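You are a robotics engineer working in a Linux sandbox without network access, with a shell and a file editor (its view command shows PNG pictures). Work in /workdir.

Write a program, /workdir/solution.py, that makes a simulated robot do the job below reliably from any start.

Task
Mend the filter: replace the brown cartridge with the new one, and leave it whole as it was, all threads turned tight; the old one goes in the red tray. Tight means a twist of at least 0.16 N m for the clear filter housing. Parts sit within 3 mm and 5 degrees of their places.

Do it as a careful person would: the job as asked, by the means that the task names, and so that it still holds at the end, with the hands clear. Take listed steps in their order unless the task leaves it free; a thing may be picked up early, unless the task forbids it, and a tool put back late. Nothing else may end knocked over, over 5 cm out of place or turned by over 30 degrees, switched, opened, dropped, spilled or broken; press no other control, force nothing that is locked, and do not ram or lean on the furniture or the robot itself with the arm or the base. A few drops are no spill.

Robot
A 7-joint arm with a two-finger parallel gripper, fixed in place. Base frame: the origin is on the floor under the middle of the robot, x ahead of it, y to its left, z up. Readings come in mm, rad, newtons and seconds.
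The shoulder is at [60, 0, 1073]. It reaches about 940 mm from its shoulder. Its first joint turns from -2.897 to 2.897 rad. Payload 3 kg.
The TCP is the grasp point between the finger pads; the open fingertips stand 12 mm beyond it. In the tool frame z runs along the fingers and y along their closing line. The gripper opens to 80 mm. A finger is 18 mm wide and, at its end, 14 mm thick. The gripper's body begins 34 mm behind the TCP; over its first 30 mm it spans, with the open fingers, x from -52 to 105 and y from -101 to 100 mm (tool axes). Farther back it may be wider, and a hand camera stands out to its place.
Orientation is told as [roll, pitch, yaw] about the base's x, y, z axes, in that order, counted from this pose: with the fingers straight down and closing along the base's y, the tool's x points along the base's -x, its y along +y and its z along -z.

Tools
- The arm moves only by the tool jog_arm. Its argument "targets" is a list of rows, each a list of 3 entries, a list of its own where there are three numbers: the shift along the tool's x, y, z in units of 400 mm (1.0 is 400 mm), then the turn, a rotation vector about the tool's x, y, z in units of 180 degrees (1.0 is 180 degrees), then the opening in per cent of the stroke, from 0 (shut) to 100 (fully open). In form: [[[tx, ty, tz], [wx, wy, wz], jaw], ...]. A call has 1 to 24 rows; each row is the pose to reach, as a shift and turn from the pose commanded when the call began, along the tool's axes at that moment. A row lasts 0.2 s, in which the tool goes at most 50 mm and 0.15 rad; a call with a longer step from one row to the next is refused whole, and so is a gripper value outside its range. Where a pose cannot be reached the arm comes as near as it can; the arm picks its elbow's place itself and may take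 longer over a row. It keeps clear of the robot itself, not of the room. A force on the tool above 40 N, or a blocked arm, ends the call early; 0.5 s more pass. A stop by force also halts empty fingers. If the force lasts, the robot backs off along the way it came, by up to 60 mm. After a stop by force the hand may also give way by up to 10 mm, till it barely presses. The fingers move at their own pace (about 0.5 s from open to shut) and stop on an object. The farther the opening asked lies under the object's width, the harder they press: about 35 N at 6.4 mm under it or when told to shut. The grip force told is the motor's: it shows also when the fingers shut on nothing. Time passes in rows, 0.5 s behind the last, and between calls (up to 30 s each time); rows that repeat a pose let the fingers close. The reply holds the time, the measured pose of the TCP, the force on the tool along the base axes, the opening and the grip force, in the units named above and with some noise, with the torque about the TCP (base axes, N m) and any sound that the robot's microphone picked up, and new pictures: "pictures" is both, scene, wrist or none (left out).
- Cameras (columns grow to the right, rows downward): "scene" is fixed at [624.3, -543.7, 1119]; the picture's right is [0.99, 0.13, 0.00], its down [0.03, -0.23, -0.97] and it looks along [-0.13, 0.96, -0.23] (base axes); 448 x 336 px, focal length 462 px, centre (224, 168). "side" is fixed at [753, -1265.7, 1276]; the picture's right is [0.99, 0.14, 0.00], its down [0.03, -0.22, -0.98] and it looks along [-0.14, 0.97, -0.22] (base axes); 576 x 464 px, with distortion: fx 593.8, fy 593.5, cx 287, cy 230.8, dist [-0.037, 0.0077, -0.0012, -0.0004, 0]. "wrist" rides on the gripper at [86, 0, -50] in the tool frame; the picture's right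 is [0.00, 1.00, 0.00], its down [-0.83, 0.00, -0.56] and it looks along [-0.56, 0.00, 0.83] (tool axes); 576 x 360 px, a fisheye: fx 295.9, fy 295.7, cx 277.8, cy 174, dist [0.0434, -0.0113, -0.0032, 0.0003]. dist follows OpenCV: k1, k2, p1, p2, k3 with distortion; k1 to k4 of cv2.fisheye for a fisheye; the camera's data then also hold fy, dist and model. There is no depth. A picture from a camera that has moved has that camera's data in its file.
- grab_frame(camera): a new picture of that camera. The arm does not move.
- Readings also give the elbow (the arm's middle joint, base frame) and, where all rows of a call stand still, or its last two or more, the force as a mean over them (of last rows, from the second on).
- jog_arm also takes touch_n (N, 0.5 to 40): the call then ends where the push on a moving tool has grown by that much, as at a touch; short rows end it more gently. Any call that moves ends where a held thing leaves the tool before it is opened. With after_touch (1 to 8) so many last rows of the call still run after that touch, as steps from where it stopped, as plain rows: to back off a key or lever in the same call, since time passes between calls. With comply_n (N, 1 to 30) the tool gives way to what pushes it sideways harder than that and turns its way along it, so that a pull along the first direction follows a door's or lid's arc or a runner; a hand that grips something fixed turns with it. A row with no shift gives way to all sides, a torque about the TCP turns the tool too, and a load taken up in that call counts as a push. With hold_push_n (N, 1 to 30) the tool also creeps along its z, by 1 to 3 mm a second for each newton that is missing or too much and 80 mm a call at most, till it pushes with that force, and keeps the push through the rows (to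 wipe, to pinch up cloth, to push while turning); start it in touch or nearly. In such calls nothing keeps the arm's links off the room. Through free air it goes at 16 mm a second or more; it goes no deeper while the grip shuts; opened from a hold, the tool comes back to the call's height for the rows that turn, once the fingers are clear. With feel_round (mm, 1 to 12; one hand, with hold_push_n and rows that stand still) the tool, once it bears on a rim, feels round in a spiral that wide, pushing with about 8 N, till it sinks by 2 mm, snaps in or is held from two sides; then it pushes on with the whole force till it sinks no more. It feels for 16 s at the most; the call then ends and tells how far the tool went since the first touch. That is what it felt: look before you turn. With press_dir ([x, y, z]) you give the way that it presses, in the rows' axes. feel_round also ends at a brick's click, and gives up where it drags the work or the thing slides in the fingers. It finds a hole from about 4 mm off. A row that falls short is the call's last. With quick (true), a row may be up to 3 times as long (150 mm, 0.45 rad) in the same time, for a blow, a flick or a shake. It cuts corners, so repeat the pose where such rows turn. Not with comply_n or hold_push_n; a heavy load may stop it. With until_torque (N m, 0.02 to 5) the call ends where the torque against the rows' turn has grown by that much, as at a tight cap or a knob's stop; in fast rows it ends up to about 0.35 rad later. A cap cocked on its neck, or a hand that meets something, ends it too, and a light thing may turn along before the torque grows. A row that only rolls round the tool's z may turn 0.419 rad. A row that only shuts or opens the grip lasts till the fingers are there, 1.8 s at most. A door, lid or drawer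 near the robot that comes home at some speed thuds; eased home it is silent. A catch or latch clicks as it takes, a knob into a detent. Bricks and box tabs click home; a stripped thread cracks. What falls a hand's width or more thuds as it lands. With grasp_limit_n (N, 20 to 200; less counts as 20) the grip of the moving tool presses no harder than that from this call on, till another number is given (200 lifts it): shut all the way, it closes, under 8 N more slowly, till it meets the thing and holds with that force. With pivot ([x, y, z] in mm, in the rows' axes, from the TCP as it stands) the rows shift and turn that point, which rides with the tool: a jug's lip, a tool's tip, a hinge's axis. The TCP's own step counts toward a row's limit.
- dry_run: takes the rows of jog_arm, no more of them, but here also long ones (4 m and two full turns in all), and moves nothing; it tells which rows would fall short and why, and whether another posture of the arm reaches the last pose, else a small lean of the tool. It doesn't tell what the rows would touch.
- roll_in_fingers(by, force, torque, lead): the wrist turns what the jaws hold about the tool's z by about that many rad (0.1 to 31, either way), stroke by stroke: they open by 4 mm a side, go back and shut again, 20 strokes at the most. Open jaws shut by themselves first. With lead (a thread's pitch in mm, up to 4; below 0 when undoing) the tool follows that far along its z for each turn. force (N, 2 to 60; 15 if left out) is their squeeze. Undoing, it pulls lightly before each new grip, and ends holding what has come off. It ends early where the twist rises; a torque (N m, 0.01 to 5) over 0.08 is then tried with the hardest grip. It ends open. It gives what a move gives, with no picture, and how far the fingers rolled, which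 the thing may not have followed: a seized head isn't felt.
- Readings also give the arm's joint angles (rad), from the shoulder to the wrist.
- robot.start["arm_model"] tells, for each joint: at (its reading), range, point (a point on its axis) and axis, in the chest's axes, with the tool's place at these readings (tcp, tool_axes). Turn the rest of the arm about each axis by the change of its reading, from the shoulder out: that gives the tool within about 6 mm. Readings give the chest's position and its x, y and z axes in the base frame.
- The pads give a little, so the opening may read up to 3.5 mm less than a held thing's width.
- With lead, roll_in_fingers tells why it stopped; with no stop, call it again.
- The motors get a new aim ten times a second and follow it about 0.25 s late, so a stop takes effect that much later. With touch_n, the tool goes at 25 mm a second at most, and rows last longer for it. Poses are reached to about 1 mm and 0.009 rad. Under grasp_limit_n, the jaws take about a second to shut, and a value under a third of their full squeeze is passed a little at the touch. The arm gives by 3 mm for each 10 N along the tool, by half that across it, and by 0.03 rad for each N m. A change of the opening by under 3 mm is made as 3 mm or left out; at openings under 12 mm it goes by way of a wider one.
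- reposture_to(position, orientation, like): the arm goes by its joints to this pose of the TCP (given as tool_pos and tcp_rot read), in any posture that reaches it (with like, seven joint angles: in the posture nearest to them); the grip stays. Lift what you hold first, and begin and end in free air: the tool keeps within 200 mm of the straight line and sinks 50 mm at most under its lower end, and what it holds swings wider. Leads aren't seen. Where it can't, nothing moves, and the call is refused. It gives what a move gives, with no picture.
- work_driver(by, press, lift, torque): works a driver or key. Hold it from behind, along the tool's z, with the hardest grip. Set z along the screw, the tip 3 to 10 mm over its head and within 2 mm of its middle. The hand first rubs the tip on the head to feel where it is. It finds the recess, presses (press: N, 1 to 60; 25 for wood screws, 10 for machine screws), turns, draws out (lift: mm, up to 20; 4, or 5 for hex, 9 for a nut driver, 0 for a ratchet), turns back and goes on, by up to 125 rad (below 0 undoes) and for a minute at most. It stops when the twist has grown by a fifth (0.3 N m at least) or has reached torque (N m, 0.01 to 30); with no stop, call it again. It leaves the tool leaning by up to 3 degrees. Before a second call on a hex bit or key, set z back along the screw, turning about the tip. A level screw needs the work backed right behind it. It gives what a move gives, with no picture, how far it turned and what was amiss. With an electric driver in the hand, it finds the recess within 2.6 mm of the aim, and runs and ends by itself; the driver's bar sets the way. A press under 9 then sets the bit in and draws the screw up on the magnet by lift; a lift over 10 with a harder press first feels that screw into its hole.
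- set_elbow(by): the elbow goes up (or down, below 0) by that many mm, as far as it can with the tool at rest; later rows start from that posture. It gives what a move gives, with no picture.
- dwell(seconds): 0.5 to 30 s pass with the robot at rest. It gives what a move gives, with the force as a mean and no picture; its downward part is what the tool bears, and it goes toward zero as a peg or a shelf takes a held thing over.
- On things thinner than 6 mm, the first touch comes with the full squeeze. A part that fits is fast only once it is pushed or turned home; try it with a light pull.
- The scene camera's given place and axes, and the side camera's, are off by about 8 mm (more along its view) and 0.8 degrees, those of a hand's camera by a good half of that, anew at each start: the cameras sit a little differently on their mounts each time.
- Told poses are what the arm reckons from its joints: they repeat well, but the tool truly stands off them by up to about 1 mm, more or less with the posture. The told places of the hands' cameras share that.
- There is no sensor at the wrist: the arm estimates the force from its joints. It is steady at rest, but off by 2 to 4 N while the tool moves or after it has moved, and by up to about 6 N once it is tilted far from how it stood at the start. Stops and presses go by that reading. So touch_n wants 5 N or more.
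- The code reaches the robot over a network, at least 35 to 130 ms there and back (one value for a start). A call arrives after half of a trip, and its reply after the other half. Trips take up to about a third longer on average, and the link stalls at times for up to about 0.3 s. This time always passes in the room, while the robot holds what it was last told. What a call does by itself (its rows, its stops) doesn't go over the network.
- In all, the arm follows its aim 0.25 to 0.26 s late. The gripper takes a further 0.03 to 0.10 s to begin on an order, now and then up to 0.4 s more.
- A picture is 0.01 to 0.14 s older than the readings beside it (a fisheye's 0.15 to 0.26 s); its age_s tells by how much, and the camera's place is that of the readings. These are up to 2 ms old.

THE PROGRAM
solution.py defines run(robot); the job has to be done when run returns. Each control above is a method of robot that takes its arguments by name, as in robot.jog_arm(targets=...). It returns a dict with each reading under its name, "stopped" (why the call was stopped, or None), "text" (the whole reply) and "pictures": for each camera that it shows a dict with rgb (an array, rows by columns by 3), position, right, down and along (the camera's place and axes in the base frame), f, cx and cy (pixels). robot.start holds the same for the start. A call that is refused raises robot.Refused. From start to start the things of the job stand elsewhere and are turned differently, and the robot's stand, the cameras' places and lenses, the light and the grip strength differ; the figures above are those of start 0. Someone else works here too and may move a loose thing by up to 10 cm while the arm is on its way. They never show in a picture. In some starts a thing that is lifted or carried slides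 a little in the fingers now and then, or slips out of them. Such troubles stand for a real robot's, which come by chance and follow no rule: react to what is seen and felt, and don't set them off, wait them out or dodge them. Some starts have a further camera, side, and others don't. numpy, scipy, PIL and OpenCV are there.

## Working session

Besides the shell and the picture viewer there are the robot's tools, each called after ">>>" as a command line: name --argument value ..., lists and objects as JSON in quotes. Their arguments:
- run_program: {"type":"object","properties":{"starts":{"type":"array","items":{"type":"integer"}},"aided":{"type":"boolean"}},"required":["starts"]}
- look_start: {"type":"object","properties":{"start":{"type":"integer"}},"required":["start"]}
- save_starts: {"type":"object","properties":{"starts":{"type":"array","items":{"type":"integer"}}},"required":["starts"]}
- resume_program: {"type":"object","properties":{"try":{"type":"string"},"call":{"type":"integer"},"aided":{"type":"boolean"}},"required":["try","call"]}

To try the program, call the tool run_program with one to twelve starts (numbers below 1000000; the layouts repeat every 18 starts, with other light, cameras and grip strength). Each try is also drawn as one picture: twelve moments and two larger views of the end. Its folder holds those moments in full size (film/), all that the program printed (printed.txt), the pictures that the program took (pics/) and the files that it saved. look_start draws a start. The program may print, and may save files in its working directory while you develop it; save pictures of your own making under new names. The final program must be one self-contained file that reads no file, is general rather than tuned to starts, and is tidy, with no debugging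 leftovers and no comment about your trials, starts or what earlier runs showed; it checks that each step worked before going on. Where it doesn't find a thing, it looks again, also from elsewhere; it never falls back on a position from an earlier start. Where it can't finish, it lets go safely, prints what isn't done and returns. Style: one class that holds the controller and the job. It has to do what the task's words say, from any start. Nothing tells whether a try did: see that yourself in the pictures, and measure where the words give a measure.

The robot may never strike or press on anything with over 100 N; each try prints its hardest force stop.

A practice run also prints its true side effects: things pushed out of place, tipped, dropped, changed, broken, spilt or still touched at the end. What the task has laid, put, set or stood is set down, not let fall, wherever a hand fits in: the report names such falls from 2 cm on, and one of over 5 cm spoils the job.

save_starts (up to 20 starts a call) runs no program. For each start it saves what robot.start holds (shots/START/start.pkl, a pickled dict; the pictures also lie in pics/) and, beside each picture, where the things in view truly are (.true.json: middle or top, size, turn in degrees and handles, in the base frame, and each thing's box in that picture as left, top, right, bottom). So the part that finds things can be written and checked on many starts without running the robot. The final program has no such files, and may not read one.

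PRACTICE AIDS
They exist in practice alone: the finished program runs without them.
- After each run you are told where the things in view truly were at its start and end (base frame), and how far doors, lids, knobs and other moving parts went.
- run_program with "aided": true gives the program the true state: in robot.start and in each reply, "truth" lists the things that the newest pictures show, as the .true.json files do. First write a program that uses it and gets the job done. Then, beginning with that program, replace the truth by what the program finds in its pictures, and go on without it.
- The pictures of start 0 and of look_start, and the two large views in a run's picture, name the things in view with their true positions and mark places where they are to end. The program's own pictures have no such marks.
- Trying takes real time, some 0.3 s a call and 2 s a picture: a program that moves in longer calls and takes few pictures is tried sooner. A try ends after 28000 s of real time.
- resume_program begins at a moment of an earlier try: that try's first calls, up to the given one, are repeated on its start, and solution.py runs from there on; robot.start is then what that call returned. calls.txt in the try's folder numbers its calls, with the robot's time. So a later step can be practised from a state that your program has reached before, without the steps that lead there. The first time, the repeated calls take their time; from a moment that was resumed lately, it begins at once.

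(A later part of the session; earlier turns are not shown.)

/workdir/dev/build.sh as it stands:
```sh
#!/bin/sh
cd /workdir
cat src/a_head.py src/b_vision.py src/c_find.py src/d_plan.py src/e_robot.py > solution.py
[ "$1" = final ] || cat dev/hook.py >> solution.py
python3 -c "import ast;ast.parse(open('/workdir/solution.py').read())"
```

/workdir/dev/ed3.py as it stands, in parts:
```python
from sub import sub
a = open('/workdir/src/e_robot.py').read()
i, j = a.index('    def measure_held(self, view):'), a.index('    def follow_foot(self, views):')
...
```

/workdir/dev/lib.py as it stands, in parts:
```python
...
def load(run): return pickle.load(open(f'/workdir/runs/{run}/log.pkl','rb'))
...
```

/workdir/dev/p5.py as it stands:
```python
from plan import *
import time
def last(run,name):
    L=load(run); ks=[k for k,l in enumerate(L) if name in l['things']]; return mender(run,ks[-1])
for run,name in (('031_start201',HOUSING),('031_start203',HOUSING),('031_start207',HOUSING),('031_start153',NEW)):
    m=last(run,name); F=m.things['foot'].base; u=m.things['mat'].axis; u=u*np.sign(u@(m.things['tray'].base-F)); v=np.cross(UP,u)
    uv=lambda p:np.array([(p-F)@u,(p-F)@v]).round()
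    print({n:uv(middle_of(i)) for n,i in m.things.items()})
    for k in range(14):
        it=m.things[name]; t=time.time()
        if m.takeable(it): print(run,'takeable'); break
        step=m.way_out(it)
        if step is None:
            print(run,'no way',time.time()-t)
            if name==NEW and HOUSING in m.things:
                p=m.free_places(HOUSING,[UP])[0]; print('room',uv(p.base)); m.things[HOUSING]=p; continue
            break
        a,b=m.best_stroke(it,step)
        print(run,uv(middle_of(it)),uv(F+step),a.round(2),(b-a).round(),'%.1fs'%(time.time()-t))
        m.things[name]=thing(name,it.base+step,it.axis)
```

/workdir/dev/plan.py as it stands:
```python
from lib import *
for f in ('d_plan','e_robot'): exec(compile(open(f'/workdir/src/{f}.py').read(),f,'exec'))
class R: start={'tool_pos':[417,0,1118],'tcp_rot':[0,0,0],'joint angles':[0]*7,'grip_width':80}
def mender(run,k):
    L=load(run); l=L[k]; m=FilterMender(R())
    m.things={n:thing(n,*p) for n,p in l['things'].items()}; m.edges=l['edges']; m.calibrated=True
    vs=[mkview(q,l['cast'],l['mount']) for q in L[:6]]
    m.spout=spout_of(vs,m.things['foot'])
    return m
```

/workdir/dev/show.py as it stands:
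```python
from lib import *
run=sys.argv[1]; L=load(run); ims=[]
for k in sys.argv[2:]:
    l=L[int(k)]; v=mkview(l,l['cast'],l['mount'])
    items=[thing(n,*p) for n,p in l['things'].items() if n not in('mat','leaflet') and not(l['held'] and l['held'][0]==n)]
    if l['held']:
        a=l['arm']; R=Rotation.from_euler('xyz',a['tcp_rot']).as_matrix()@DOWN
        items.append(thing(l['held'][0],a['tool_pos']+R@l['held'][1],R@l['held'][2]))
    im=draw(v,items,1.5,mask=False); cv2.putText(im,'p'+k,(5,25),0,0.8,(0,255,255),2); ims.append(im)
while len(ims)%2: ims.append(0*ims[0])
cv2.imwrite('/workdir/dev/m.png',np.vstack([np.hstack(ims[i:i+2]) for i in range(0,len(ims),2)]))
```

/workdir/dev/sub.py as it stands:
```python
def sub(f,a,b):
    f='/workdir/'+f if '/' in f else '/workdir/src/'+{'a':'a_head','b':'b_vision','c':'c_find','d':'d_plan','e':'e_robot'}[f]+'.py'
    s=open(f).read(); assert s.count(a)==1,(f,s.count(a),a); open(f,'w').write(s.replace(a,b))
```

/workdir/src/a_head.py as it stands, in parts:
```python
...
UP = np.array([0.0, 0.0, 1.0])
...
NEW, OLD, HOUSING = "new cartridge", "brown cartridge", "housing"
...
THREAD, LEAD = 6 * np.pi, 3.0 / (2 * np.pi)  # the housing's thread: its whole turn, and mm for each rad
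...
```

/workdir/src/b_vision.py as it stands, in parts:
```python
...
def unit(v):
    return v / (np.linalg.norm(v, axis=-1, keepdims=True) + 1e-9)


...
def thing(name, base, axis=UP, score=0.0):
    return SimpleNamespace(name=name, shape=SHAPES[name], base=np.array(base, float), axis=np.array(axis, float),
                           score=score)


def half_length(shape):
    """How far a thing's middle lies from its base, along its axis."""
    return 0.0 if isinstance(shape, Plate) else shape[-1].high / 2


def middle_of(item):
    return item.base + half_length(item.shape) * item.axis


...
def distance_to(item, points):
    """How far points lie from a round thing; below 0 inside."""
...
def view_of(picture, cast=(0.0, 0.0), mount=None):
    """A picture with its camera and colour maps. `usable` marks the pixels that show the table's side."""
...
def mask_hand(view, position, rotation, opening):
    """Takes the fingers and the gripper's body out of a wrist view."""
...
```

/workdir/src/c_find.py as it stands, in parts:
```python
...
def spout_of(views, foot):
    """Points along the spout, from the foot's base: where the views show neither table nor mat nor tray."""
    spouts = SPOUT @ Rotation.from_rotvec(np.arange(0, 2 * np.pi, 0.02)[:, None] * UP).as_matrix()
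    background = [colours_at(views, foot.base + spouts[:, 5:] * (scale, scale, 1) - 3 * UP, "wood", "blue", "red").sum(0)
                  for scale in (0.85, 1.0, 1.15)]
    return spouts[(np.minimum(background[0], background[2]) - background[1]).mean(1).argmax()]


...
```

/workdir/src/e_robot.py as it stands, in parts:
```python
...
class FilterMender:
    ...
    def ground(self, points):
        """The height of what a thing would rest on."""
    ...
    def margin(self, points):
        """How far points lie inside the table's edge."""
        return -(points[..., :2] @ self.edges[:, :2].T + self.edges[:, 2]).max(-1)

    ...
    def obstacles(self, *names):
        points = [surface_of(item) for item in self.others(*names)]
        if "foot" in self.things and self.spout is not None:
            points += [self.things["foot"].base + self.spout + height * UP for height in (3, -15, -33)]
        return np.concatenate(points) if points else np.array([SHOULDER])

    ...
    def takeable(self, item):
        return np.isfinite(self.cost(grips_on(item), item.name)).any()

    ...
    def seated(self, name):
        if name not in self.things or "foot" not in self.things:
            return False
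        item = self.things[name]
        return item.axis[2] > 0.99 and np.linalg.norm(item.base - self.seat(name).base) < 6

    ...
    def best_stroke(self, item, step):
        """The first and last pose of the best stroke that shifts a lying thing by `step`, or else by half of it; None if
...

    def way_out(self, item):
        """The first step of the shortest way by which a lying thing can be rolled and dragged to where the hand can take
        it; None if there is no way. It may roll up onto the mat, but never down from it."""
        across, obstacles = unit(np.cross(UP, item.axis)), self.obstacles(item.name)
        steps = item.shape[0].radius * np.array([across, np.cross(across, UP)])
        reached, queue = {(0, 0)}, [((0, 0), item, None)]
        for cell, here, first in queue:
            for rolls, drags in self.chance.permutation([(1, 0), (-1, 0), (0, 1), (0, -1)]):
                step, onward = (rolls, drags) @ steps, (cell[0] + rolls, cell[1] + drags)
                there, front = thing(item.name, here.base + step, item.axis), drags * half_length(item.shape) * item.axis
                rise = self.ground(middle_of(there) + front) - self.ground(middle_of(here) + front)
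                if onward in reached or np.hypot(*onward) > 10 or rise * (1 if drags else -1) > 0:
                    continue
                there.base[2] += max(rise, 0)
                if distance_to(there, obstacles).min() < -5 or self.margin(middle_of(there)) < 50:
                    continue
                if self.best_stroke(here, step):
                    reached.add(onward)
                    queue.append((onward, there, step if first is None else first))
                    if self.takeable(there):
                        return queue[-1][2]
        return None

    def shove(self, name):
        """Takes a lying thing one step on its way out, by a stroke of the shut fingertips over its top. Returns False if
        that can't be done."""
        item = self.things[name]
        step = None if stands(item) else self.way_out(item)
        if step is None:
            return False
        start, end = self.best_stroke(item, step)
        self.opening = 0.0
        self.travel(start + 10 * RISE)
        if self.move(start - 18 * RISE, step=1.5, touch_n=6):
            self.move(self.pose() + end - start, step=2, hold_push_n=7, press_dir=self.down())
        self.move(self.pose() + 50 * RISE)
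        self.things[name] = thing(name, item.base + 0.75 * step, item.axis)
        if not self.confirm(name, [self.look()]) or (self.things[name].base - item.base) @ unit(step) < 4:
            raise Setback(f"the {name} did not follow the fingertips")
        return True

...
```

```bash
cd /workdir/dev && cat > ed4.py <<'EOF'
from sub import sub
s=open('/workdir/src/e_robot.py').read()
a=s.index('    def way_out'); b=s.index('    def shove')
s=s[:a]+'''    def shifted(self, item, step):
        """A lying thing after a level step; None if it would run into something, or fall from what it lies on."""
        there, radius = thing(item.name, item.base + step, item.axis), item.shape[0].radius
        middle, dragged = middle_of(there), abs(unit(step) @ item.axis) > 0.5
        front = middle + np.sign(step @ item.axis) * half_length(item.shape) * item.axis
        stubs = dragged and self.ground(front) > front[2] - radius + 4
        falls = self.ground(middle) < self.ground(middle - step) or self.margin(middle) < 50
        there.base[2] += max(self.ground(middle) + radius - middle[2], 0)
        return None if stubs or falls or distance_to(there, self.obstacles(item.name)).min() < -5 else there

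    def way_out(self, item):
        """The first step of the shortest way by which a lying thing can be rolled and dragged to where the hand can take
        it; None if there is no way."""
        across = unit(np.cross(UP, item.axis))
        steps = item.shape[0].radius * np.array([across, np.cross(across, UP)])
        reached, queue = {(0, 0)}, [(np.zeros(2), item, None)]
        for cell, here, first in queue:
            for move in self.chance.permutation([(1, 0), (-1, 0), (0, 1), (0, -1)]):
                step, onward = move @ steps, cell + move
                there = tuple(onward) not in reached and np.hypot(*onward) < 10 and self.shifted(here, step)
                if there and self.best_stroke(here, step):
                    reached.add(tuple(onward))
                    queue.append((onward, there, step if first is None else first))
                    if self.takeable(there):
                        return queue[-1][2]
        return None

'''+s[b:]
open('/workdir/src/e_robot.py','w').write(s)
EOF
python3 ed4.py; python3 p5.py
cat > resume.py <<'EOF'


# ======== dev: take up the beliefs of an earlier run
class Resumed(Dev):
    def __init__(s, robot):
        super().__init__(robot)
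        L = pickle.load(open('/workdir/runs/%s/log.pkl' % RUN, 'rb')); l = [q for q in L if q['n'] > CALL][0]
        s.things = {n: thing(n, *p) for n, p in l['things'].items()}; s.edges = l['edges']; s.cast = l['cast']; s.mount = l['mount']
        vs = []
        for q in L[:6]:
            v = view_of(q['pictures']['wrist'], s.cast, s.mount); a = q['arm']
            mask_hand(v, np.array(a['tool_pos']), Rotation.from_euler('xyz', a['tcp_rot']).as_matrix() @ np.diag([-1., 1, -1]), a['grip_width']); vs.append(v)
        s.spout = spout_of(vs, s.things['foot']); s.calibrated = s.unsure = True; s.setbacks = 1
        s.engaged = THREAD if HOUSING in s.things and s.seated(HOUSING) else 0.0
Dev = Resumed
EOF
cd ..; grep -n -B1 "slipped" runs/031_start{201,203,207,153}/trace.txt | cut -c1-90; sed -n 125,133p runs/031_start203/calls.txt | cut -c1-150
```

```text
{'mat': array([1., 7.]), 'foot': array([0., 0.]), 'brown cartridge': array([201.,   6.]), 'leaflet': array([-20., 343.]), 'tray': array([201.,   5.]), 'new cartridge': array([-0.,  0.]), 'housing': array([-93., 194.])}
031_start201 [-93. 194.] [  1. -29.] [658.5  657.6  802.16   0.8    0.7 ] [-20. -21.   0.   0.   0.] 1.1s
031_start201 [-92. 165.] [  1. -29.] [647.31 647.12 802.     3.55  -0.8 ] [-40. -42.   0.   0.   0.] 1.2s
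031_start201 [-92. 136.] [  1. -29.] [628.71 626.75 802.16   0.3    0.7 ] [-40. -42.   0.   0.   0.] 0.6s
031_start201 [-91. 107.] [  1. -29.] [610.22 605.88 802.17   3.05  -0.6 ] [-40. -42.   0.   0.   0.] 0.5s
031_start201 takeable
{'mat': array([0., 5.]), 'foot': array([0., 0.]), 'brown cartridge': array([200.,   2.]), 'leaflet': array([ -2., 220.]), 'tray': array([200.,   3.]), 'new cartridge': array([-0., -0.]), 'housing': array([-38.,  99.])}
031_start203 [-38.  99.] [-29.  -3.] [561.98 551.5  808.04   0.79   0.  ] [-23.  18.   0.   0.   0.] 1.6s
031_start203 [-67.  96.] [-29.  -3.] [539.3  569.58 808.04   0.83   0.  ] [-23.  18.   0.   0.   0.] 1.7s
031_start203 [-96.  92.] [-29.  -3.] [540.04 568.99 806.17   0.87   0.  ] [-23.  18.   0.   0.   0.] 0.9s
031_start203 [-125.   89.] [  3. -29.] [502.98 617.07 808.04   0.91   0.  ] [-36. -45.   0.   0.   0.] 0.4s
031_start203 takeable
{'mat': array([0., 6.]), 'foot': array([0., 0.]), 'brown cartridge': array([201.,   4.]), 'leaflet': array([-43., 335.]), 'tray': array([200.,   4.]), 'new cartridge': array([-0.,  1.]), 'housing': array([-188.,  174.])}
031_start207 [-188.  174.] [  3. -29.] [527.6  719.05 803.75   1.03   0.6 ] [-37. -45.   0.   0.   0.] 0.8s
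031_start207 [-185.  145.] [  3. -29.] [487.15 717.59 803.29   1.03   0.45] [-37. -45.   0.   0.   0.] 0.2s
031_start207 takeable
{'mat': array([0., 5.]), 'foot': array([0., 0.]), 'brown cartridge': array([202.,   6.]), 'housing': array([-168.,   48.]), 'leaflet': array([-38., 335.]), 'tray': array([200.,   4.]), 'new cartridge': array([-90., 181.])}
031_start153 takeable
runs/031_start201/trace.txt-172-  #127 t224.9 n22  [550.6, 533.6, 900.2] [-0.002, -0.024, 
runs/031_start201/trace.txt:173:!! Setback: the housing slipped out of the fingers.
--
runs/031_start203/trace.txt-174-  #129 t233.1 n22  [506.9, 507.1, 987.2] [-0.005, -0.002, 
runs/031_start203/trace.txt:175:!! Setback: the housing slipped out of the fingers.
--
runs/031_start207/trace.txt-78-  #53 t104.4 n13  [402.2, 621.3, 850.9] [-0.004, -0.454, 0.
runs/031_start207/trace.txt:79:!! Setback: the new cartridge slipped out of the fingers.
--
runs/031_start207/trace.txt-282-  #202 t359.9 n22  [257.9, 684.9, 896.5] [0.0, 0.0, 1.286]
runs/031_start207/trace.txt:283:!! Setback: the housing slipped out of the fingers.
--
runs/031_start207/trace.txt-322-  #226 t401.1 n22  [360.9, 595.9, 899.8] [-0.004, -0.021, 
runs/031_start207/trace.txt:323:!! Setback: the housing slipped out of the fingers.
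--
runs/031_start153/trace.txt-83-  #57 t111.2 n6 {'touch_n': 7} [419.1, 624.0, 833.5] [-0.00
runs/031_start153/trace.txt:84:!! Setback: the new cartridge slipped out of the fingers.
--
runs/031_start153/trace.txt-118-  #78 t150.4 n22  [436.6, 636.0, 792.8] [0.002, -0.055, 1.
runs/031_start153/trace.txt:119:!! Setback: the new cartridge slipped out of the fingers.
125 224.4 s grab_frame
126 225.5 s jog_arm
127 226.8 s jog_arm
128 232.0 s jog_arm
129 233.1 s jog_arm
130 234.5 s jog_arm
131 238.1 s jog_arm
132 238.8 s jog_arm
133 238.9 s grab_frame
```

```bash
cd /workdir && cat > dev/res.sh <<'EOF'
#!/bin/sh
cd /workdir; dev/build.sh; cat dev/resume.py >> solution.py; echo "RUN, CALL = '$1', $2" >> solution.py
EOF
chmod +x dev/res.sh; dev/res.sh 031_start203 129
```

```text
(no output)
```

>>> resume_program --try "031_start203" --call 129 --aided true

```text
start 203: the program ran to its end; ended at 607 s after 206 calls; force stops 0; side effects: none; picture: runs/033_start203/film.png
truly, at the start (base frame, mm): new cartridge middle [381.0, 586.0, 789.0], turned -99.0 degrees; clear filter housing middle [541.0, 435.0, 830.0], turned -45.0 degrees; brown cartridge middle [541.0, 435.0, 823.0], turned -45.0 degrees; red tray top [686.0, 297.0, 742.0], turned -45.0 degrees
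truly, at the end (base frame, mm): new cartridge middle [541.0, 436.0, 823.0], turned -105.0 degrees; clear filter housing middle [542.0, 436.0, 830.0], turned 44.0 degrees; brown cartridge middle [685.0, 297.0, 793.0], turned -48.0 degrees; red tray top [686.0, 297.0, 742.0], turned -45.0 degrees; filter foot middle [554.0, 430.0, 771.0], turned -46.0 degrees; blue filter mat middle [545.0, 439.0, 734.0], turned -45.0 degrees
truly, parts that move: pizza box lid flap turns from 90 (shut) to 0 (open) degrees: 0 at the start, 0 to 0 on the way, 0 at the end
Setback: the housing lies where the hand can't take it.
Setback: the housing slipped out of the fingers.
The filter is mended.
END t=607 calls=206 pics=30 cpu=34
```

```bash
cd /workdir; grep -v "^  #" runs/033_start203/trace.txt | cut -c1-190 | head -90
```

```text
> review cpu 1
   note True p2 foot [542.43 435.95 765.24] [0. 0. 1.] 0.98 true [554.0, 429.0, 771.0] tilt 0 yaw -45.0
   note True p2 tray [686.47 296.89 768.19] [0.7  0.71 0.  ] 0.98 true [686.0, 297.0, 753.0] tilt 0 yaw -45.0
> locate housing cpu 1
   note True p2 housing [584.56 533.69 764.75] [-0.75  0.66  0.  ] 0.79 true [585.0, 532.0, 765.0] tilt 92 yaw -131.0
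   note True p2 new cartridge [542.19 436.23 823.57] [0. 0. 1.] 0.71 true [541.0, 435.0, 823.0] tilt 0 yaw -103.0
   note True p2 brown cartridge [685.97 296.44 793.67] [0. 0. 1.] 0.79 true [685.0, 296.0, 793.0] tilt 0 yaw -48.0
> tell_ends housing cpu 8
   note True p3 housing [583.06 534.35 765.67] [-0.77  0.64  0.04] 0.87 true [585.0, 532.0, 765.0] tilt 92 yaw -131.0
   ends housing [583.06 534.35 765.67] [ 0.77 -0.64 -0.04] 0.00 true [585.0, 532.0, 765.0] tilt 92 yaw -131.0
> fit_part housing cpu 9
> stand_up housing cpu 9
> shove housing cpu 9
   note True p4 housing [571.88 550.12 764.98] [ 0.73 -0.68 -0.01] 0.90 true [571.0, 548.0, 765.0] tilt 91 yaw -133.0
> fit_part housing cpu 11
> stand_up housing cpu 11
> shove housing cpu 12
   note True p5 housing [562.68 564.69 760.86] [ 0.71 -0.71 -0.  ] 0.92 true [558.0, 563.0, 764.0] tilt 91 yaw -135.0
> fit_part housing cpu 13
> stand_up housing cpu 13
> shove housing cpu 14
   note True p6 housing [549.23 578.72 762.33] [ 0.71 -0.7   0.  ] 0.93 true [548.0, 577.0, 762.0] tilt 91 yaw -135.0
> fit_part housing cpu 15
> stand_up housing cpu 15
> shove housing cpu 15
   note True p7 housing [535.6  563.35 764.39] [ 0.71 -0.7  -0.01] 0.86 true [533.0, 562.0, 767.0] tilt 90 yaw 49.0
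> fit_part housing cpu 16
> stand_up housing cpu 16
> shove housing cpu 17
   note True p8 housing [518.8  581.96 764.12] [ 0.71 -0.7   0.06] 0.89 true [517.0, 581.0, 767.0] tilt 90 yaw 48.0
> fit_part housing cpu 18
> stand_up housing cpu 18
> shove housing cpu 19
   note True p9 housing [505.43 567.27 763.68] [ 0.69 -0.72  0.04] 0.93 true [501.0, 565.0, 767.0] tilt 90 yaw 47.0
> fit_part housing cpu 20
> stand_up housing cpu 20
> shove housing cpu 21
> make_room housing cpu 21
!! Setback: the housing lies where the hand can't take it.
> review cpu 21
   note True p12 foot [542.03 435.92 765.28] [0. 0. 1.] 0.96 true [553.0, 430.0, 771.0] tilt 0 yaw -45.0
   note True p12 tray [685.82 297.41 768.33] [0.7  0.71 0.  ] 0.98 true [686.0, 297.0, 753.0] tilt 0 yaw -45.0
   note True p12 housing [501.56 566.67 766.49] [ 0.73 -0.68  0.01] 0.80 true [501.0, 565.0, 767.0] tilt 90 yaw 47.0
   note True p12 new cartridge [541.81 436.32 823.53] [0. 0. 1.] 0.73 true [541.0, 436.0, 823.0] tilt 0 yaw -103.0
   note True p12 brown cartridge [685.65 296.49 793.66] [0. 0. 1.] 0.80 true [684.0, 296.0, 793.0] tilt 0 yaw -47.0
> fit_part housing cpu 21
> stand_up housing cpu 21
> approach housing cpu 22
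   note True p13 housing [501.7  566.04 767.69] [ 0.73 -0.68  0.03] 0.91 true [501.0, 565.0, 767.0] tilt 90 yaw 47.0
> carry cpu 22
!! Setback: the housing slipped out of the fingers.
> review cpu 22
   note True p16 foot [541.85 436.21 765.29] [0. 0. 1.] 0.96 true [553.0, 430.0, 771.0] tilt 0 yaw -45.0
   note True p16 tray [686.04 297.31 768.3 ] [0.71 0.71 0.  ] 0.98 true [686.0, 297.0, 753.0] tilt 0 yaw -45.0
> locate housing cpu 23
   note True p16 housing [441.17 551.43 769.15] [ 0.97  0.21 -0.09] 0.78 true [440.0, 551.0, 767.0] tilt 90 yaw -80.0
   note True p16 new cartridge [541.71 436.56 823.54] [0. 0. 1.] 0.69 true [541.0, 436.0, 823.0] tilt 0 yaw -103.0
   note True p16 brown cartridge [685.49 296.67 793.71] [0. 0. 1.] 0.80 true [684.0, 296.0, 793.0] tilt 0 yaw -47.0
> tell_ends housing cpu 30
   note True p17 housing [437.73 550.9  770.48] [ 0.98  0.17 -0.02] 0.87 true [440.0, 551.0, 767.0] tilt 90 yaw -80.0
   ends housing [437.73 550.9  770.48] [-0.98 -0.17  0.02] 0.00 true [440.0, 551.0, 767.0] tilt 90 yaw -80.0
> fit_part housing cpu 30
> stand_up housing cpu 30
> approach housing cpu 31
   note True p18 housing [439.15 551.7  767.9 ] [-0.98 -0.18  0.  ] 0.66 true [440.0, 551.0, 767.0] tilt 90 yaw -80.0
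> carry cpu 31
   held p19 housing [-103.11    0.58   75.76] [ 0.82  0.   -0.57] -> [-94.28   1.02  81.26] [ 0.78 -0.   -0.62] [421.45 569.67 837.15] true [418.0, 570.0, 833.0] tilt 1 yaw 63.0
   lowered 5.8
   note True p20 housing [405.25 570.34 807.6 ] [0. 0. 1.] 0.89 true [407.0, 570.0, 807.0] tilt 0 yaw 63.0
> fit_part housing cpu 32
> approach housing cpu 32
   note True p21 housing [407.53 569.94 807.67] [0. 0. 1.] 0.79 true [407.0, 570.0, 807.0] tilt 0 yaw 63.0
   note True p22 housing [405.34 566.92 807.93] [0. 0. 1.] 0.86 true [407.0, 570.0, 807.0] tilt 0 yaw 63.0
> carry foot cpu 33
   held p23 housing [ -0.04   0.39 126.27] [-0. -0. -1.] -> [ -0.04   0.39 126.27] [-0. -0. -1.] [542.69 436.32 970.24] true [545.0, 438.0, 970.0] tilt 0 yaw 47.0
   note True p23 foot [542.04 436.15 765.35] [0. 0. 1.] 0.78 true [553.0, 430.0, 771.0] tilt 0 yaw -45.0
   lowered -0.2
   note True p24 housing [541.68 436.14 838.92] [0. 0. 1.] 0.86 true [541.0, 436.0, 839.0] tilt 0 yaw 46.0
> screw_housing_on cpu 33
> approach housing cpu 33
   note True p25 housing [542.23 436.86 838.75] [0. 0. 1.] 0.67 true [541.0, 436.0, 839.0] tilt 0 yaw 46.0
   note True p26 housing [542.34 436.58 838.58] [0. 0. 1.] 0.86 true [541.0, 436.0, 839.0] tilt 0 yaw 46.0
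   top 898.9 seen 899.3461839339758
> review cpu 34
   note True p29 foot [542.55 436.34 765.37] [0. 0. 1.] 0.99 true [554.0, 430.0, 771.0] tilt 0 yaw -46.0
   note True p29 tray [686.35 297.03 768.28] [0.71 0.71 0.  ] 0.99 true [686.0, 297.0, 753.0] tilt 0 yaw -45.0
   note True p29 housing [542.42 436.08 829.79] [ 0. -0.  1.] 0.87 true [542.0, 436.0, 830.0] tilt 0 yaw 44.0
   note True p29 brown cartridge [685.81 296.63 793.76] [0. 0. 1.] 0.81 true [685.0, 297.0, 793.0] tilt 0 yaw -48.0
!! The filter is mended.
```

```bash
cd /workdir && grep -A9 "^> shove" runs/033_start203/trace.txt | cut -c1-200 | head -70
```

```text
> shove housing cpu 9
  #14 t264.4 n17  [559.6, 553.1, 817.6] [-0.002, 0.007, 0.799] F [1.9, 0.2, 2.6] Tz -0.1 w 0.0 q [ 0.5   1.01  0.48  1.27 -0.49  0.99  0.27] elb [ 310.  182. 1179.]  
  #15 t267.2 n20 {'touch_n': 6} [560.7, 553.8, 807.2] [0.0, 0.007, 0.799] F [0.3, -1.3, 4.7] Tz 0.18 w 0.0 q [ 0.51  1.03  0.47  1.25 -0.49  0.98  0.26] elb [ 311.  184. 1172.] stopped in row 11: the 
  #16 t271.0 n16 {'hold_push_n': 7, 'press_dir': [-0.006999942833473391, -0.0, 0.9999755001000414]} [539.2, 571.2, 807.1] [-0.003, 0.003, 0.797] F [6.1, -3.1, 7.6] Tz -0.05 w 0.0 q [ 0.55  1.03  0.47 
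  #17 t272.1 n3  [538.0, 571.5, 854.1] [0.007, 0.003, 0.8] F [0.3, 1.2, 1.3] Tz 0.12 w 0.0 q [ 0.53  0.95  0.5   1.29 -0.46  1.02  0.29] elb [ 298.  185. 1199.]  
  #18 t272.9 n1  [538.0, 571.6, 853.9] [0.007, 0.003, 0.8] F [0.3, 1.4, 1.3] Tz 0.12 w 0.0 q [ 0.53  0.95  0.5   1.29 -0.46  1.02  0.29] elb [ 298.  185. 1199.]  
  #19 pic 4
   note True p4 housing [571.88 550.12 764.98] [ 0.73 -0.68 -0.01] 0.90 true [571.0, 548.0, 765.0] tilt 91 yaw -133.0
> fit_part housing cpu 11
> stand_up housing cpu 11
> shove housing cpu 12
  #20 t277.9 n11  [549.5, 569.9, 815.4] [-0.005, -0.002, 0.817] F [1.3, 0.1, 1.7] Tz 0.05 w 0.0 q [ 0.56  1.02  0.45  1.24 -0.47  0.98  0.26] elb [ 303.  194. 1174.]  
  #21 t280.4 n20 {'touch_n': 6} [549.9, 571.0, 806.2] [-0.003, -0.002, 0.817] F [2.5, -0.6, 4.8] Tz -0.02 w 0.0 q [ 0.56  1.04  0.44  1.22 -0.47  0.97  0.26] elb [ 303.  196. 1168.] stopped in row 9: 
  #22 t284.1 n16 {'hold_push_n': 7, 'press_dir': [0.0019999986666669337, 0.0029999895000130247, 0.9999935000130418]} [530.0, 589.9, 805.5] [0.005, 0.0, 0.815] F [4.6, -3.2, 7.4] Tz -0.1 w 0.0 q [ 0.6 
  #23 t285.3 n3  [528.2, 590.0, 853.4] [-0.004, 0.001, 0.817] F [0.3, 0.3, -0.2] Tz -0.04 w 0.0 q [ 0.59  0.97  0.46  1.23 -0.44  1.04  0.29] elb [ 290.  199. 1191.]  
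  #24 t286.1 n1  [528.1, 590.1, 853.2] [-0.004, 0.001, 0.817] F [0.2, 0.2, -0.2] Tz -0.04 w 0.0 q [ 0.59  0.97  0.46  1.23 -0.44  1.04  0.29] elb [ 290.  199. 1191.]  
  #25 pic 5
   note True p5 housing [562.68 564.69 760.86] [ 0.71 -0.71 -0.  ] 0.92 true [558.0, 563.0, 764.0] tilt 91 yaw -135.0
> fit_part housing cpu 13
> stand_up housing cpu 13
> shove housing cpu 14
  #26 t290.3 n11  [541.0, 586.3, 811.0] [0.003, -0.002, 0.843] F [2.7, -0.5, 1.3] Tz 0.08 w 0.0 q [ 0.61  1.05  0.43  1.18 -0.44  0.99  0.23] elb [ 297.  205. 1164.]  
  #27 t292.4 n20 {'touch_n': 6} [541.9, 586.7, 805.2] [0.005, -0.002, 0.843] F [1.1, 0.9, 2.0] Tz 0.04 w 0.0 q [ 0.61  1.07  0.42  1.17 -0.44  0.99  0.23] elb [ 297.  207. 1160.] stopped in row 7: the
  #28 t296.1 n16 {'hold_push_n': 7, 'press_dir': [0.0019999986666669337, -0.004999969166737708, 0.999985500051708]} [521.6, 606.8, 803.7] [-0.004, 0.002, 0.843] F [4.8, -4.0, 6.8] Tz -0.09 w 0.0 q [ 0
  #29 t297.3 n3  [520.5, 606.7, 851.2] [-0.004, 0.002, 0.843] F [2.1, -0.1, 2.2] Tz -0.05 w 0.0 q [ 0.65  1.    0.43  1.17 -0.42  1.06  0.26] elb [ 284.  212. 1181.]  
  #30 t298.0 n1  [520.5, 606.7, 851.2] [-0.004, 0.002, 0.843] F [2.2, 0.1, 2.2] Tz -0.05 w 0.0 q [ 0.65  1.    0.43  1.17 -0.42  1.06  0.26] elb [ 284.  212. 1181.]  
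  #31 pic 6
   note True p6 housing [549.23 578.72 762.33] [ 0.71 -0.7   0.  ] 0.93 true [548.0, 577.0, 762.0] tilt 91 yaw -135.0
> fit_part housing cpu 15
> stand_up housing cpu 15
> shove housing cpu 15
  #32 t302.7 n13  [541.1, 617.0, 815.0] [0.003, -0.15, 1.123] F [0.7, -1.1, 0.9] Tz 0.02 w 0.0 q [ 0.61  1.06  0.44  1.21 -0.46  0.82 -0.02] elb [ 297.  207. 1163.]  
  #33 t305.7 n20 {'touch_n': 6} [541.8, 617.4, 800.3] [0.003, -0.15, 1.121] F [1.4, -1.4, 3.8] Tz -0.02 w 0.0 q [ 0.61  1.09  0.43  1.19 -0.46  0.81 -0.02] elb [ 298.  209. 1153.] stopped in row 12: t
  #34 t310.7 n22 {'hold_push_n': 7, 'press_dir': [0.14943813247359922, -0.002966308784340274, 0.9887666284695287]} [510.6, 585.7, 809.3] [-0.005, -0.152, 1.122] F [0.9, 0.2, 5.7] Tz 0.03 w 0.0 q [ 0.5
  #35 t311.9 n3  [510.2, 585.4, 856.5] [0.004, -0.154, 1.12] F [1.3, -1.7, 0.2] Tz 0.14 w 0.0 q [ 0.53  0.84  0.47  1.51 -0.45  0.74  0.03] elb [ 286.  176. 1229.]  
  #36 t312.6 n1  [510.2, 585.5, 856.5] [0.004, -0.154, 1.12] F [1.4, -1.7, 0.2] Tz 0.14 w 0.0 q [ 0.53  0.84  0.47  1.51 -0.45  0.74  0.03] elb [ 286.  176. 1229.]  
  #37 pic 7
   note True p7 housing [535.6  563.35 764.39] [ 0.71 -0.7  -0.01] 0.86 true [533.0, 562.0, 767.0] tilt 90 yaw 49.0
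> fit_part housing cpu 16
> stand_up housing cpu 16
> shove housing cpu 17
  #38 t317.9 n13  [535.1, 562.8, 814.7] [0.002, -0.002, 0.873] F [3.3, -0.6, 0.5] Tz 0.09 w 0.0 q [ 0.59  0.95  0.38  1.34 -0.39  0.92  0.19] elb [ 294.  194. 1193.]  
  #39 t320.2 n20 {'touch_n': 6} [535.5, 563.5, 808.2] [0.002, 0.0, 0.874] F [2.2, -0.1, 3.6] Tz -0.18 w 0.0 q [ 0.59  0.97  0.38  1.33 -0.39  0.92  0.19] elb [ 295.  195. 1189.] stopped in row 9: the 
  #40 t324.0 n16 {'hold_push_n': 7, 'press_dir': [-0.0, -0.0019999986666669333, 0.9999980000006667]} [515.6, 583.0, 807.2] [0.0, -0.002, 0.873] F [3.6, -4.7, 7.3] Tz -0.06 w 0.0 q [ 0.64  0.98  0.38  
  #41 t325.1 n3  [514.8, 584.3, 855.3] [-0.005, 0.0, 0.866] F [1.6, -1.4, 0.3] Tz 0.04 w 0.0 q [ 0.63  0.9   0.39  1.33 -0.37  0.99  0.23] elb [ 280.  199. 1210.]  
  #42 t325.9 n1  [514.7, 584.2, 854.9] [-0.003, 0.0, 0.868] F [1.3, -1.4, 0.1] Tz 0.03 w 0.0 q [ 0.63  0.9   0.39  1.33 -0.37  0.99  0.23] elb [ 280.  199. 1210.]  
  #43 pic 8
   note True p8 housing [518.8  581.96 764.12] [ 0.71 -0.7   0.06] 0.89 true [517.0, 581.0, 767.0] tilt 90 yaw 48.0
> fit_part housing cpu 18
> stand_up housing cpu 18
> shove housing cpu 19
  #44 t330.3 n11  [507.0, 613.4, 812.8] [0.0, 0.002, 0.904] F [1.7, -0.5, 1.8] Tz 0.02 w 0.0 q [ 0.7   1.04  0.37  1.18 -0.38  0.99  0.2 ] elb [ 279.  223. 1167.]  
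  #45 t332.8 n20 {'touch_n': 6} [508.4, 613.9, 806.1] [0.0, 0.002, 0.904] F [0.1, -1.5, 1.5] Tz 0.03 w 0.0 q [ 0.7   1.06  0.36  1.16 -0.38  0.99  0.2 ] elb [ 279.  225. 1161.] stopped in row 10: the 
  #46 t337.8 n22 {'hold_push_n': 7, 'press_dir': [-0.0019999986666669337, -1.0842021724855044e-19, 0.9999980000006666]} [476.8, 582.1, 807.6] [0.0, 0.0, 0.904] F [2.4, -0.9, 6.1] Tz 0.09 w 0.0 q [ 0.6
  #47 t338.9 n3  [476.6, 581.7, 855.4] [0.0, 0.002, 0.904] F [2.2, -1.1, 2.8] Tz 0.14 w 0.0 q [ 0.64  0.81  0.39  1.48 -0.36  0.92  0.24] elb [ 268.  194. 1234.]  
  #48 t339.7 n1  [476.6, 581.8, 855.4] [0.0, 0.002, 0.904] F [2.2, -1.0, 2.9] Tz 0.13 w 0.0 q [ 0.64  0.81  0.39  1.48 -0.36  0.92  0.24] elb [ 267.  194. 1234.]  
  #49 pic 9
   note True p9 housing [505.43 567.27 763.68] [ 0.69 -0.72  0.04] 0.93 true [501.0, 565.0, 767.0] tilt 90 yaw 47.0
> fit_part housing cpu 20
> stand_up housing cpu 20
> shove housing cpu 21
> make_room housing cpu 21
!! Setback: the housing lies where the hand can't take it.
> review cpu 21
  #50 t341.9 n3  [476.6, 581.5, 856.4] [0.0, 0.002, 0.904] F [2.5, -2.4, 1.5] Tz 0.1 w 24.0 q [ 0.64  0.81  0.39  1.48 -0.36  0.92  0.24] elb [ 267.  194. 1235.]  
  #51 t343.3 n4  [476.4, 582.3, 953.7] [0.0, 0.0, 0.904] F [0.0, -1.2, 0.9] Tz -0.11 w 24.0 q [ 0.62  0.68  0.43  1.45 -0.3   1.08  0.21] elb [ 249.  177. 1272.]  
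  #52 t347.1 n16  [510.6, 329.1, 1133.4] [-0.002, 0.068, 1.281] F [0.6, 1.1, 3.3] Tz -0.05 w 80.0 q [ 0.17  0.03  0.48  1.86 -0.06  1.31 -0.61] elb [ 135.   52. 1387.]  
  #53 t347.8 n1  [510.6, 329.2, 1133.3] [-0.002, 0.068, 1.281] F [0.7, 1.2, 3.2] Tz -0.05 w 80.0 q [ 0.17  0.03  0.48  1.86 -0.06  1.31 -0.61] elb [ 135.   52. 1387.]  
  #54 pic 10
  #55 t350.3 n9  [424.9, 402.6, 1132.5] [-0.002, 0.072, 0.784] F [2.9, -2.1, 2.8] Tz -0.01 w 80.0 q [ 0.27 -0.01  0.56  1.9   0.01  1.32  0.04] elb [ 113.   60. 1390.]  
```

```bash
cd /workdir/dev && python3 - <<'EOF'
from sub import sub
sub('e','stubs = dragged and self.ground(front) > front[2] - radius + 4','stubs = dragged and self.ground(front) > max(self.ground(front - step), front[2] - radius + 4)')
EOF
cd ..; dev/res.sh 031_start201 127
```

```text
(no output)
```

>>> resume_program --try "031_start201" --call 127 --aided true

```text
start 201: the program ran to its end; ended at 477 s after 134 calls; force stops 0; side effects: none; picture: runs/034_start201/film.png
truly, at the start (base frame, mm): new cartridge middle [504.0, 514.0, 789.0], turned 59.0 degrees; clear filter housing middle [612.0, 435.0, 830.0], turned -45.0 degrees; brown cartridge middle [612.0, 435.0, 823.0], turned -45.0 degrees; red tray top [757.0, 297.0, 742.0], turned -45.0 degrees; filter foot middle [624.0, 429.0, 771.0], turned -45.0 degrees
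truly, at the end (base frame, mm): new cartridge middle [611.0, 435.0, 823.0], turned 59.0 degrees; clear filter housing middle [707.0, 648.0, 759.0], turned 47.0 degrees; brown cartridge middle [756.0, 297.0, 793.0], turned -45.0 degrees; red tray top [756.0, 297.0, 742.0], turned -45.0 degrees; filter foot middle [623.0, 429.0, 771.0], turned -45.0 degrees; blue filter mat middle [615.0, 438.0, 734.0], turned -45.0 degrees
Setback: the housing did not follow the fingertips.
Setback: the housing did not follow the fingertips.
Setback: the housing lies where the hand can't take it.
Setback: the housing lies where the hand can't take it.
Setback: the housing lies where the hand can't take it.
Setback: the housing lies where the hand can't take it.
Setback: the housing lies where the hand can't take it.
Setback: the housing lies where the hand can't take it.
Not done: screw the housing on tight.
END t=477 calls=134 pics=32 cpu=36
```

```bash
cd /workdir && grep -A9 "^> shove" runs/034_start201/trace.txt | cut -c1-330 | head -30; grep "note.*housing" runs/034_start201/trace.txt | cut -c1-160 | head
```

```text
> shove housing cpu 9
  #16 t260.9 n19  [659.7, 663.0, 813.3] [-0.004, -0.796, 0.552] F [-0.4, 1.2, 0.8] Tz -0.2 w 0.0 q [ 1.    1.4  -0.36  0.81 -0.06  0.23  0.58] elb [ 258.  259. 1052.]  
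  #17 t264.5 n20 {'touch_n': 6} [660.8, 664.0, 799.5] [-0.004, -0.803, 0.553] F [0.0, 2.0, 1.3] Tz -0.16 w 0.0 q [ 0.99  1.46 -0.37  0.72 -0.06  0.25  0.59] elb [ 262.  253. 1030.] stopped in row 15: the force on the tool changed by as much  
  #18 t269.4 n22 {'hold_push_n': 7, 'press_dir': [0.7194429797923976, 0.0027781986279554194, 0.6945459527200627]} [631.5, 632.2, 802.0] [0.007, -0.804, 0.546] F [-0.7, 2.0, 7.9] Tz -0.34 w 0.0 q [ 1.1   1.23 -0.41  1.2  -0.07  0.01  0.63] elb [ 236.  273. 1107.]  
  #19 t270.6 n3  [632.1, 631.1, 847.0] [0.002, -0.799, 0.55] F [-1.2, 1.4, 0.0] Tz -0.36 w 0.0 q [ 1.1   1.12 -0.39  1.28 -0.09  0.04  0.59] elb [ 231.  269. 1143.]  
  #20 t271.4 n1  [632.2, 631.1, 847.0] [0.002, -0.799, 0.55] F [-1.2, 1.3, -0.1] Tz -0.36 w 0.0 q [ 1.1   1.12 -0.39  1.28 -0.09  0.04  0.59] elb [ 231.  269. 1143.]  
  #21 pic 4
   note True p4 housing [666.65 629.   756.69] [ 0.86 -0.5   0.05] 0.59 true [675.0, 636.0, 759.0] tilt 90 yaw 51.0
> fit_part housing cpu 11
> stand_up housing cpu 11
> shove housing cpu 12
  #22 t277.9 n22  [600.8, 597.6, 933.3] [0.002, 0.269, 2.555] F [-0.4, 0.9, 1.0] Tz -0.13 w 0.0 q [ 0.81  1.12  0.24  0.68 -0.49  1.36 -1.54] elb [ 268.  244. 1138.]  
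  #23 t281.5 n15  [646.1, 655.6, 808.6] [0.008, 0.799, -2.719] F [0.5, 0.2, 0.0] Tz -0.18 w 0.0 q [ 0.82  1.3   0.03  0.86 -0.99  0.38 -1.92] elb [ 281.  240. 1078.]  
  #24 t283.9 n20 {'touch_n': 6} [646.3, 656.0, 802.2] [-0.007, 0.804, -2.73] F [-0.4, 0.6, 0.9] Tz -0.14 w 0.0 q [ 0.82  1.32  0.03  0.84 -0.99  0.37 -1.91] elb [ 281.  240. 1070.] stopped in row 9: the force on the tool changed by as much a 
  #25 t288.9 n22 {'hold_push_n': 7, 'press_dir': [-0.7201371714643037, 0.0048567823689744105, 0.6938147201814131]} [624.4, 616.8, 791.2] [0.005, 0.805, -2.723] F [1.0, -0.2, 3.0] Tz -0.1 w 0.0 q [ 0.88  1.15 -0.13  1.16 -1.15  0.23 -1.62] elb [ 273.  242. 1128.]  
  #26 t290.0 n3  [624.6, 617.2, 839.8] [0.004, 0.799, -2.723] F [-0.8, 1.4, -1.0] Tz -0.37 w 0.0 q [ 0.86  1.03 -0.08  1.25 -1.12  0.26 -1.7 ] elb [ 270.  233. 1164.]  
  #27 t290.8 n1  [624.6, 617.3, 839.7] [0.004, 0.799, -2.723] F [-0.8, 1.4, -0.9] Tz -0.38 w 0.0 q [ 0.86  1.03 -0.08  1.25 -1.12  0.26 -1.7 ] elb [ 270.  233. 1164.]  
  #28 pic 5
   note True p5 housing [666.32 617.53 760.27] [ 0.86 -0.51 -0.06] 0.67 true [675.0, 626.0, 759.0] tilt 90 yaw 48.0
> fit_part housing cpu 13
--
> shove housing cpu 14
  #29 t297.0 n22  [622.7, 619.2, 933.9] [0.006, -0.225, 1.458] F [0.1, 1.6, 0.3] Tz 0.14 w 0.0 q [ 0.71  1.14  0.24  0.68 -0.09  1.16 -0.64] elb [ 290.  224. 1131.]  
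  #30 t300.9 n16  [646.3, 644.7, 816.1] [0.002, -0.799, 0.299] F [-0.5, 1.0, -0.1] Tz 0.02 w 0.0 q [ 1.16  1.31 -0.55  1.   -0.17  0.29  1.01] elb [ 230.  279. 1086.]  
  #31 t304.1 n20 {'touch_n': 6} [646.3, 644.5, 802.4] [0.005, -0.802, 0.297] F [-0.6, 1.6, 0.3] Tz -0.2 w 0.0 q [ 1.15  1.35 -0.56  0.98 -0.16  0.28  1.02] elb [ 232.  278. 1075.] stopped in row 13: the force on the tool changed by as much  
  #32 t309.1 n22 {'hold_push_n': 7, 'press_dir': [0.7187480686775715, -0.0034763385387582973, 0.6952619138444339]} [623.0, 607.4, 781.7] [-0.005, -0.803, 0.306] F [-1.4, 2.2, -0.2] Tz -0.26 w 0.0 q [ 1.26  1.26 -0.62  1.29 -0.18  0.11  1.09] elb [ 204.  291. 1106.]  
  #33 t310.2 n3  [623.4, 606.3, 831.4] [-0.007, -0.803, 0.305] F [-0.1, 1.1, 0.0] Tz -0.23 w 0.0 q [ 1.27  1.14 -0.62  1.37 -0.2   0.13  1.04] elb [ 198.  287. 1144.]  
  #34 t311.0 n1  [623.2, 606.5, 831.0] [-0.007, -0.803, 0.305] F [0.0, 0.9, -0.1] Tz -0.18 w 0.0 q [ 1.27  1.14 -0.62  1.37 -0.2   0.13  1.04] elb [ 198.  287. 1144.]  
  #35 pic 6
   note True p6 housing [670.27 613.1  759.9 ] [ 0.74 -0.67 -0.02] 0.69 true [673.0, 614.0, 759.0] tilt 90 yaw 44.0
   note True p2 housing [673.14 636.96 760.31] [-0.72  0.69 -0.09] 0.78 true [676.0, 636.0, 759.0] tilt 90 yaw 51.0
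   note True p3 housing [674.34 633.87 761.65] [-0.74  0.67 -0.06] 0.90 true [676.0, 636.0, 759.0] tilt 90 yaw 51.0
   note True p4 housing [666.65 629.   756.69] [ 0.86 -0.5   0.05] 0.59 true [675.0, 636.0, 759.0] tilt 90 yaw 51.0
   note True p5 housing [666.32 617.53 760.27] [ 0.86 -0.51 -0.06] 0.67 true [675.0, 626.0, 759.0] tilt 90 yaw 48.0
   note True p6 housing [670.27 613.1  759.9 ] [ 0.74 -0.67 -0.02] 0.69 true [673.0, 614.0, 759.0] tilt 90 yaw 44.0
   note True p9 housing [672.07 615.43 758.25] [ 0.7  -0.72  0.01] 0.83 true [673.0, 614.0, 759.0] tilt 90 yaw 44.0
   note True p10 housing [654.97 597.93 760.65] [ 0.73 -0.68 -0.02] 0.91 true [657.0, 599.0, 759.0] tilt 90 yaw -134.0
   note True p11 housing [632.24 574.46 760.73] [ 0.74 -0.68 -0.03] 0.90 true [634.0, 575.0, 759.0] tilt 90 yaw -134.0
   note False p12 housing [612.86 554.48 761.87] [ 0.75 -0.67 -0.02] 0.19 true [707.0, 648.0, 759.0] tilt 90 yaw 47.0
   note False p15 housing [626.09 560.02 759.41] [ 0.6  -0.79 -0.06] 0.06 true [707.0, 648.0, 759.0] tilt 90 yaw 47.0
```

```bash
cd /workdir && grep -A9 "^> shove" runs/034_start201/trace.txt | cut -c1-290 | sed -n 38,75p; cd dev; python3 show.py 034_start201 4 5 6 10 11 12
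```

```text
  #51 t343.5 n3  [626.9, 616.1, 848.3] [-0.009, -0.801, 0.295] F [-1.6, 0.9, -0.9] Tz -0.12 w 0.0 q [ 1.06  1.04 -0.35  1.28 -0.75  0.27  1.37] elb [ 236.  259. 1164.]  
  #52 t344.3 n1  [626.9, 616.3, 848.4] [-0.009, -0.801, 0.295] F [-1.5, 0.9, -0.9] Tz -0.11 w 0.0 q [ 1.06  1.04 -0.35  1.28 -0.75  0.27  1.37] elb [ 236.  259. 1164.]  
  #53 pic 10
   note True p10 housing [654.97 597.93 760.65] [ 0.73 -0.68 -0.02] 0.91 true [657.0, 599.0, 759.0] tilt 90 yaw -134.0
> fit_part housing cpu 17
--
> shove housing cpu 18
  #54 t348.5 n11  [642.7, 628.4, 815.8] [0.0, -0.699, 0.287] F [-1.1, 1.2, 0.5] Tz -0.01 w 0.0 q [ 0.95  1.18 -0.2   1.06 -0.6   0.39  1.14] elb [ 261.  254. 1119.]  
  #55 t351.8 n20 {'touch_n': 6} [642.6, 628.9, 801.6] [0.0, -0.7, 0.288] F [-1.1, 1.4, 1.5] Tz -0.15 w 0.0 q [ 0.95  1.22 -0.2   1.03 -0.6   0.39  1.15] elb [ 262.  255. 1106.] stopped in row 14: the force on the tool changed by as much  
  #56 t356.7 n22 {'hold_push_n': 7, 'press_dir': [0.6442176872376909, -0.0, 0.7648421872844884]} [612.5, 597.4, 803.1] [0.007, -0.703, 0.283] F [-0.9, 1.9, 6.8] Tz -0.22 w 0.0 q [ 1.04  1.06 -0.31  1.34 -0.67  0.24  1.3 ] elb [ 240.  258. 1159.]  
  #57 t357.9 n3  [612.9, 596.3, 848.4] [-0.01, -0.698, 0.293] F [-0.9, 1.0, -1.2] Tz -0.17 w 0.0 q [ 1.03  0.96 -0.28  1.4  -0.66  0.29  1.24] elb [ 236.  249. 1190.]  
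  #58 t358.7 n1  [612.7, 596.5, 848.4] [-0.01, -0.698, 0.293] F [-0.8, 1.0, -1.2] Tz -0.16 w 0.0 q [ 1.03  0.96 -0.28  1.4  -0.66  0.29  1.24] elb [ 235.  249. 1190.]  
  #59 pic 11
   note True p11 housing [632.24 574.46 760.73] [ 0.74 -0.68 -0.03] 0.90 true [634.0, 575.0, 759.0] tilt 90 yaw -134.0
> fit_part housing cpu 18
> stand_up housing cpu 18
> shove housing cpu 19
  #60 t364.6 n22  [601.0, 581.7, 932.9] [0.005, 0.279, 2.354] F [0.3, 2.1, 1.5] Tz 0.09 w 0.0 q [ 0.74  1.13  0.38  0.68 -0.63  1.44 -1.32] elb [ 274.  238. 1138.]  
  #61 t367.6 n12  [620.9, 605.1, 816.0] [0.003, 0.601, 3.041] F [-0.2, 0.6, 0.7] Tz -0.3 w 0.0 q [ 0.74  1.15  0.28  1.03 -1.04  0.86 -1.57] elb [ 283.  232. 1129.]  
  #62 t370.9 n20 {'touch_n': 6} [620.9, 606.0, 802.0] [0.005, 0.601, 3.042] F [-1.1, 0.9, 2.3] Tz -0.09 w 0.0 q [ 0.74  1.19  0.27  1.   -1.04  0.85 -1.57] elb [ 283.  235. 1118.] stopped in row 13: the force on the tool changed by as much  
  #63 t375.8 n22 {'hold_push_n': 7, 'press_dir': [-0.5654675265511759, -0.004123835616614571, 0.8247602502520976]} [590.8, 575.0, 810.3] [-0.012, 0.599, 3.034] F [-2.4, 2.3, 6.7] Tz -0.19 w 0.0 q [ 0.71  0.99  0.24  1.33 -1.1   0.75 -1.42] elb [ 280.  216. 1179.]  
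  #64 t377.0 n3  [590.8, 573.2, 856.0] [0.005, 0.599, 3.044] F [-0.7, 0.9, 0.0] Tz -0.15 w 0.0 q [ 0.7   0.9   0.27  1.37 -1.06  0.8  -1.47] elb [ 274.  207. 1207.]  
  #65 t377.8 n1  [591.1, 573.2, 855.6] [0.005, 0.599, 3.044] F [-1.2, 1.0, 0.1] Tz -0.24 w 0.0 q [ 0.7   0.9   0.27  1.37 -1.06  0.8  -1.47] elb [ 274.  207. 1206.]  
  #66 pic 12
   note False p12 housing [612.86 554.48 761.87] [ 0.75 -0.67 -0.02] 0.19 true [707.0, 648.0, 759.0] tilt 90 yaw 47.0
!! Setback: the housing did not follow the fingertips.
--
> shove housing cpu 28
> make_room housing cpu 28
!! Setback: the housing lies where the hand can't take it.
> review cpu 28
  #83 t410.1 n3  [704.0, 477.7, 904.8] [0.0, -0.48, 1.803] F [1.3, 1.5, -1.2] Tz -0.18 w 79.5 q [ 0.15  1.07  0.68  1.11 -0.15  0.94 -1.24] elb [ 356.   99. 1169.]  
  #84 t411.3 n3  [703.5, 478.9, 953.4] [0.0, -0.48, 1.803] F [1.6, 0.4, -0.3] Tz 0.1 w 79.5 q [ 0.15  1.01  0.69  1.1  -0.13  1.01 -1.22] elb [ 350.   98. 1188.]  
  #85 t415.1 n16  [603.0, 307.6, 1133.8] [-0.001, 0.068, 1.292] F [1.2, 1.6, 0.4] Tz -0.07 w 79.5 q [ 0.1   0.26  0.49  1.59 -0.17  1.38 -0.67] elb [ 208.   54. 1359.]  
  #86 t415.9 n1  [603.0, 307.7, 1133.7] [0.0, 0.068, 1.292] F [1.3, 1.5, 0.5] Tz -0.1 w 79.5 q [ 0.1   0.26  0.49  1.59 -0.17  1.38 -0.67] elb [ 208.   54. 1359.]  
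  #87 pic 17
  #88 t418.3 n9  [515.0, 381.9, 1132.9] [-0.005, 0.077, 0.782] F [1.1, 1.3, 1.3] Tz -0.04 w 79.5 q [ 0.23  0.18  0.52  1.7  -0.1   1.37 -0.02] elb [ 174.   68. 1372.]  
--
```

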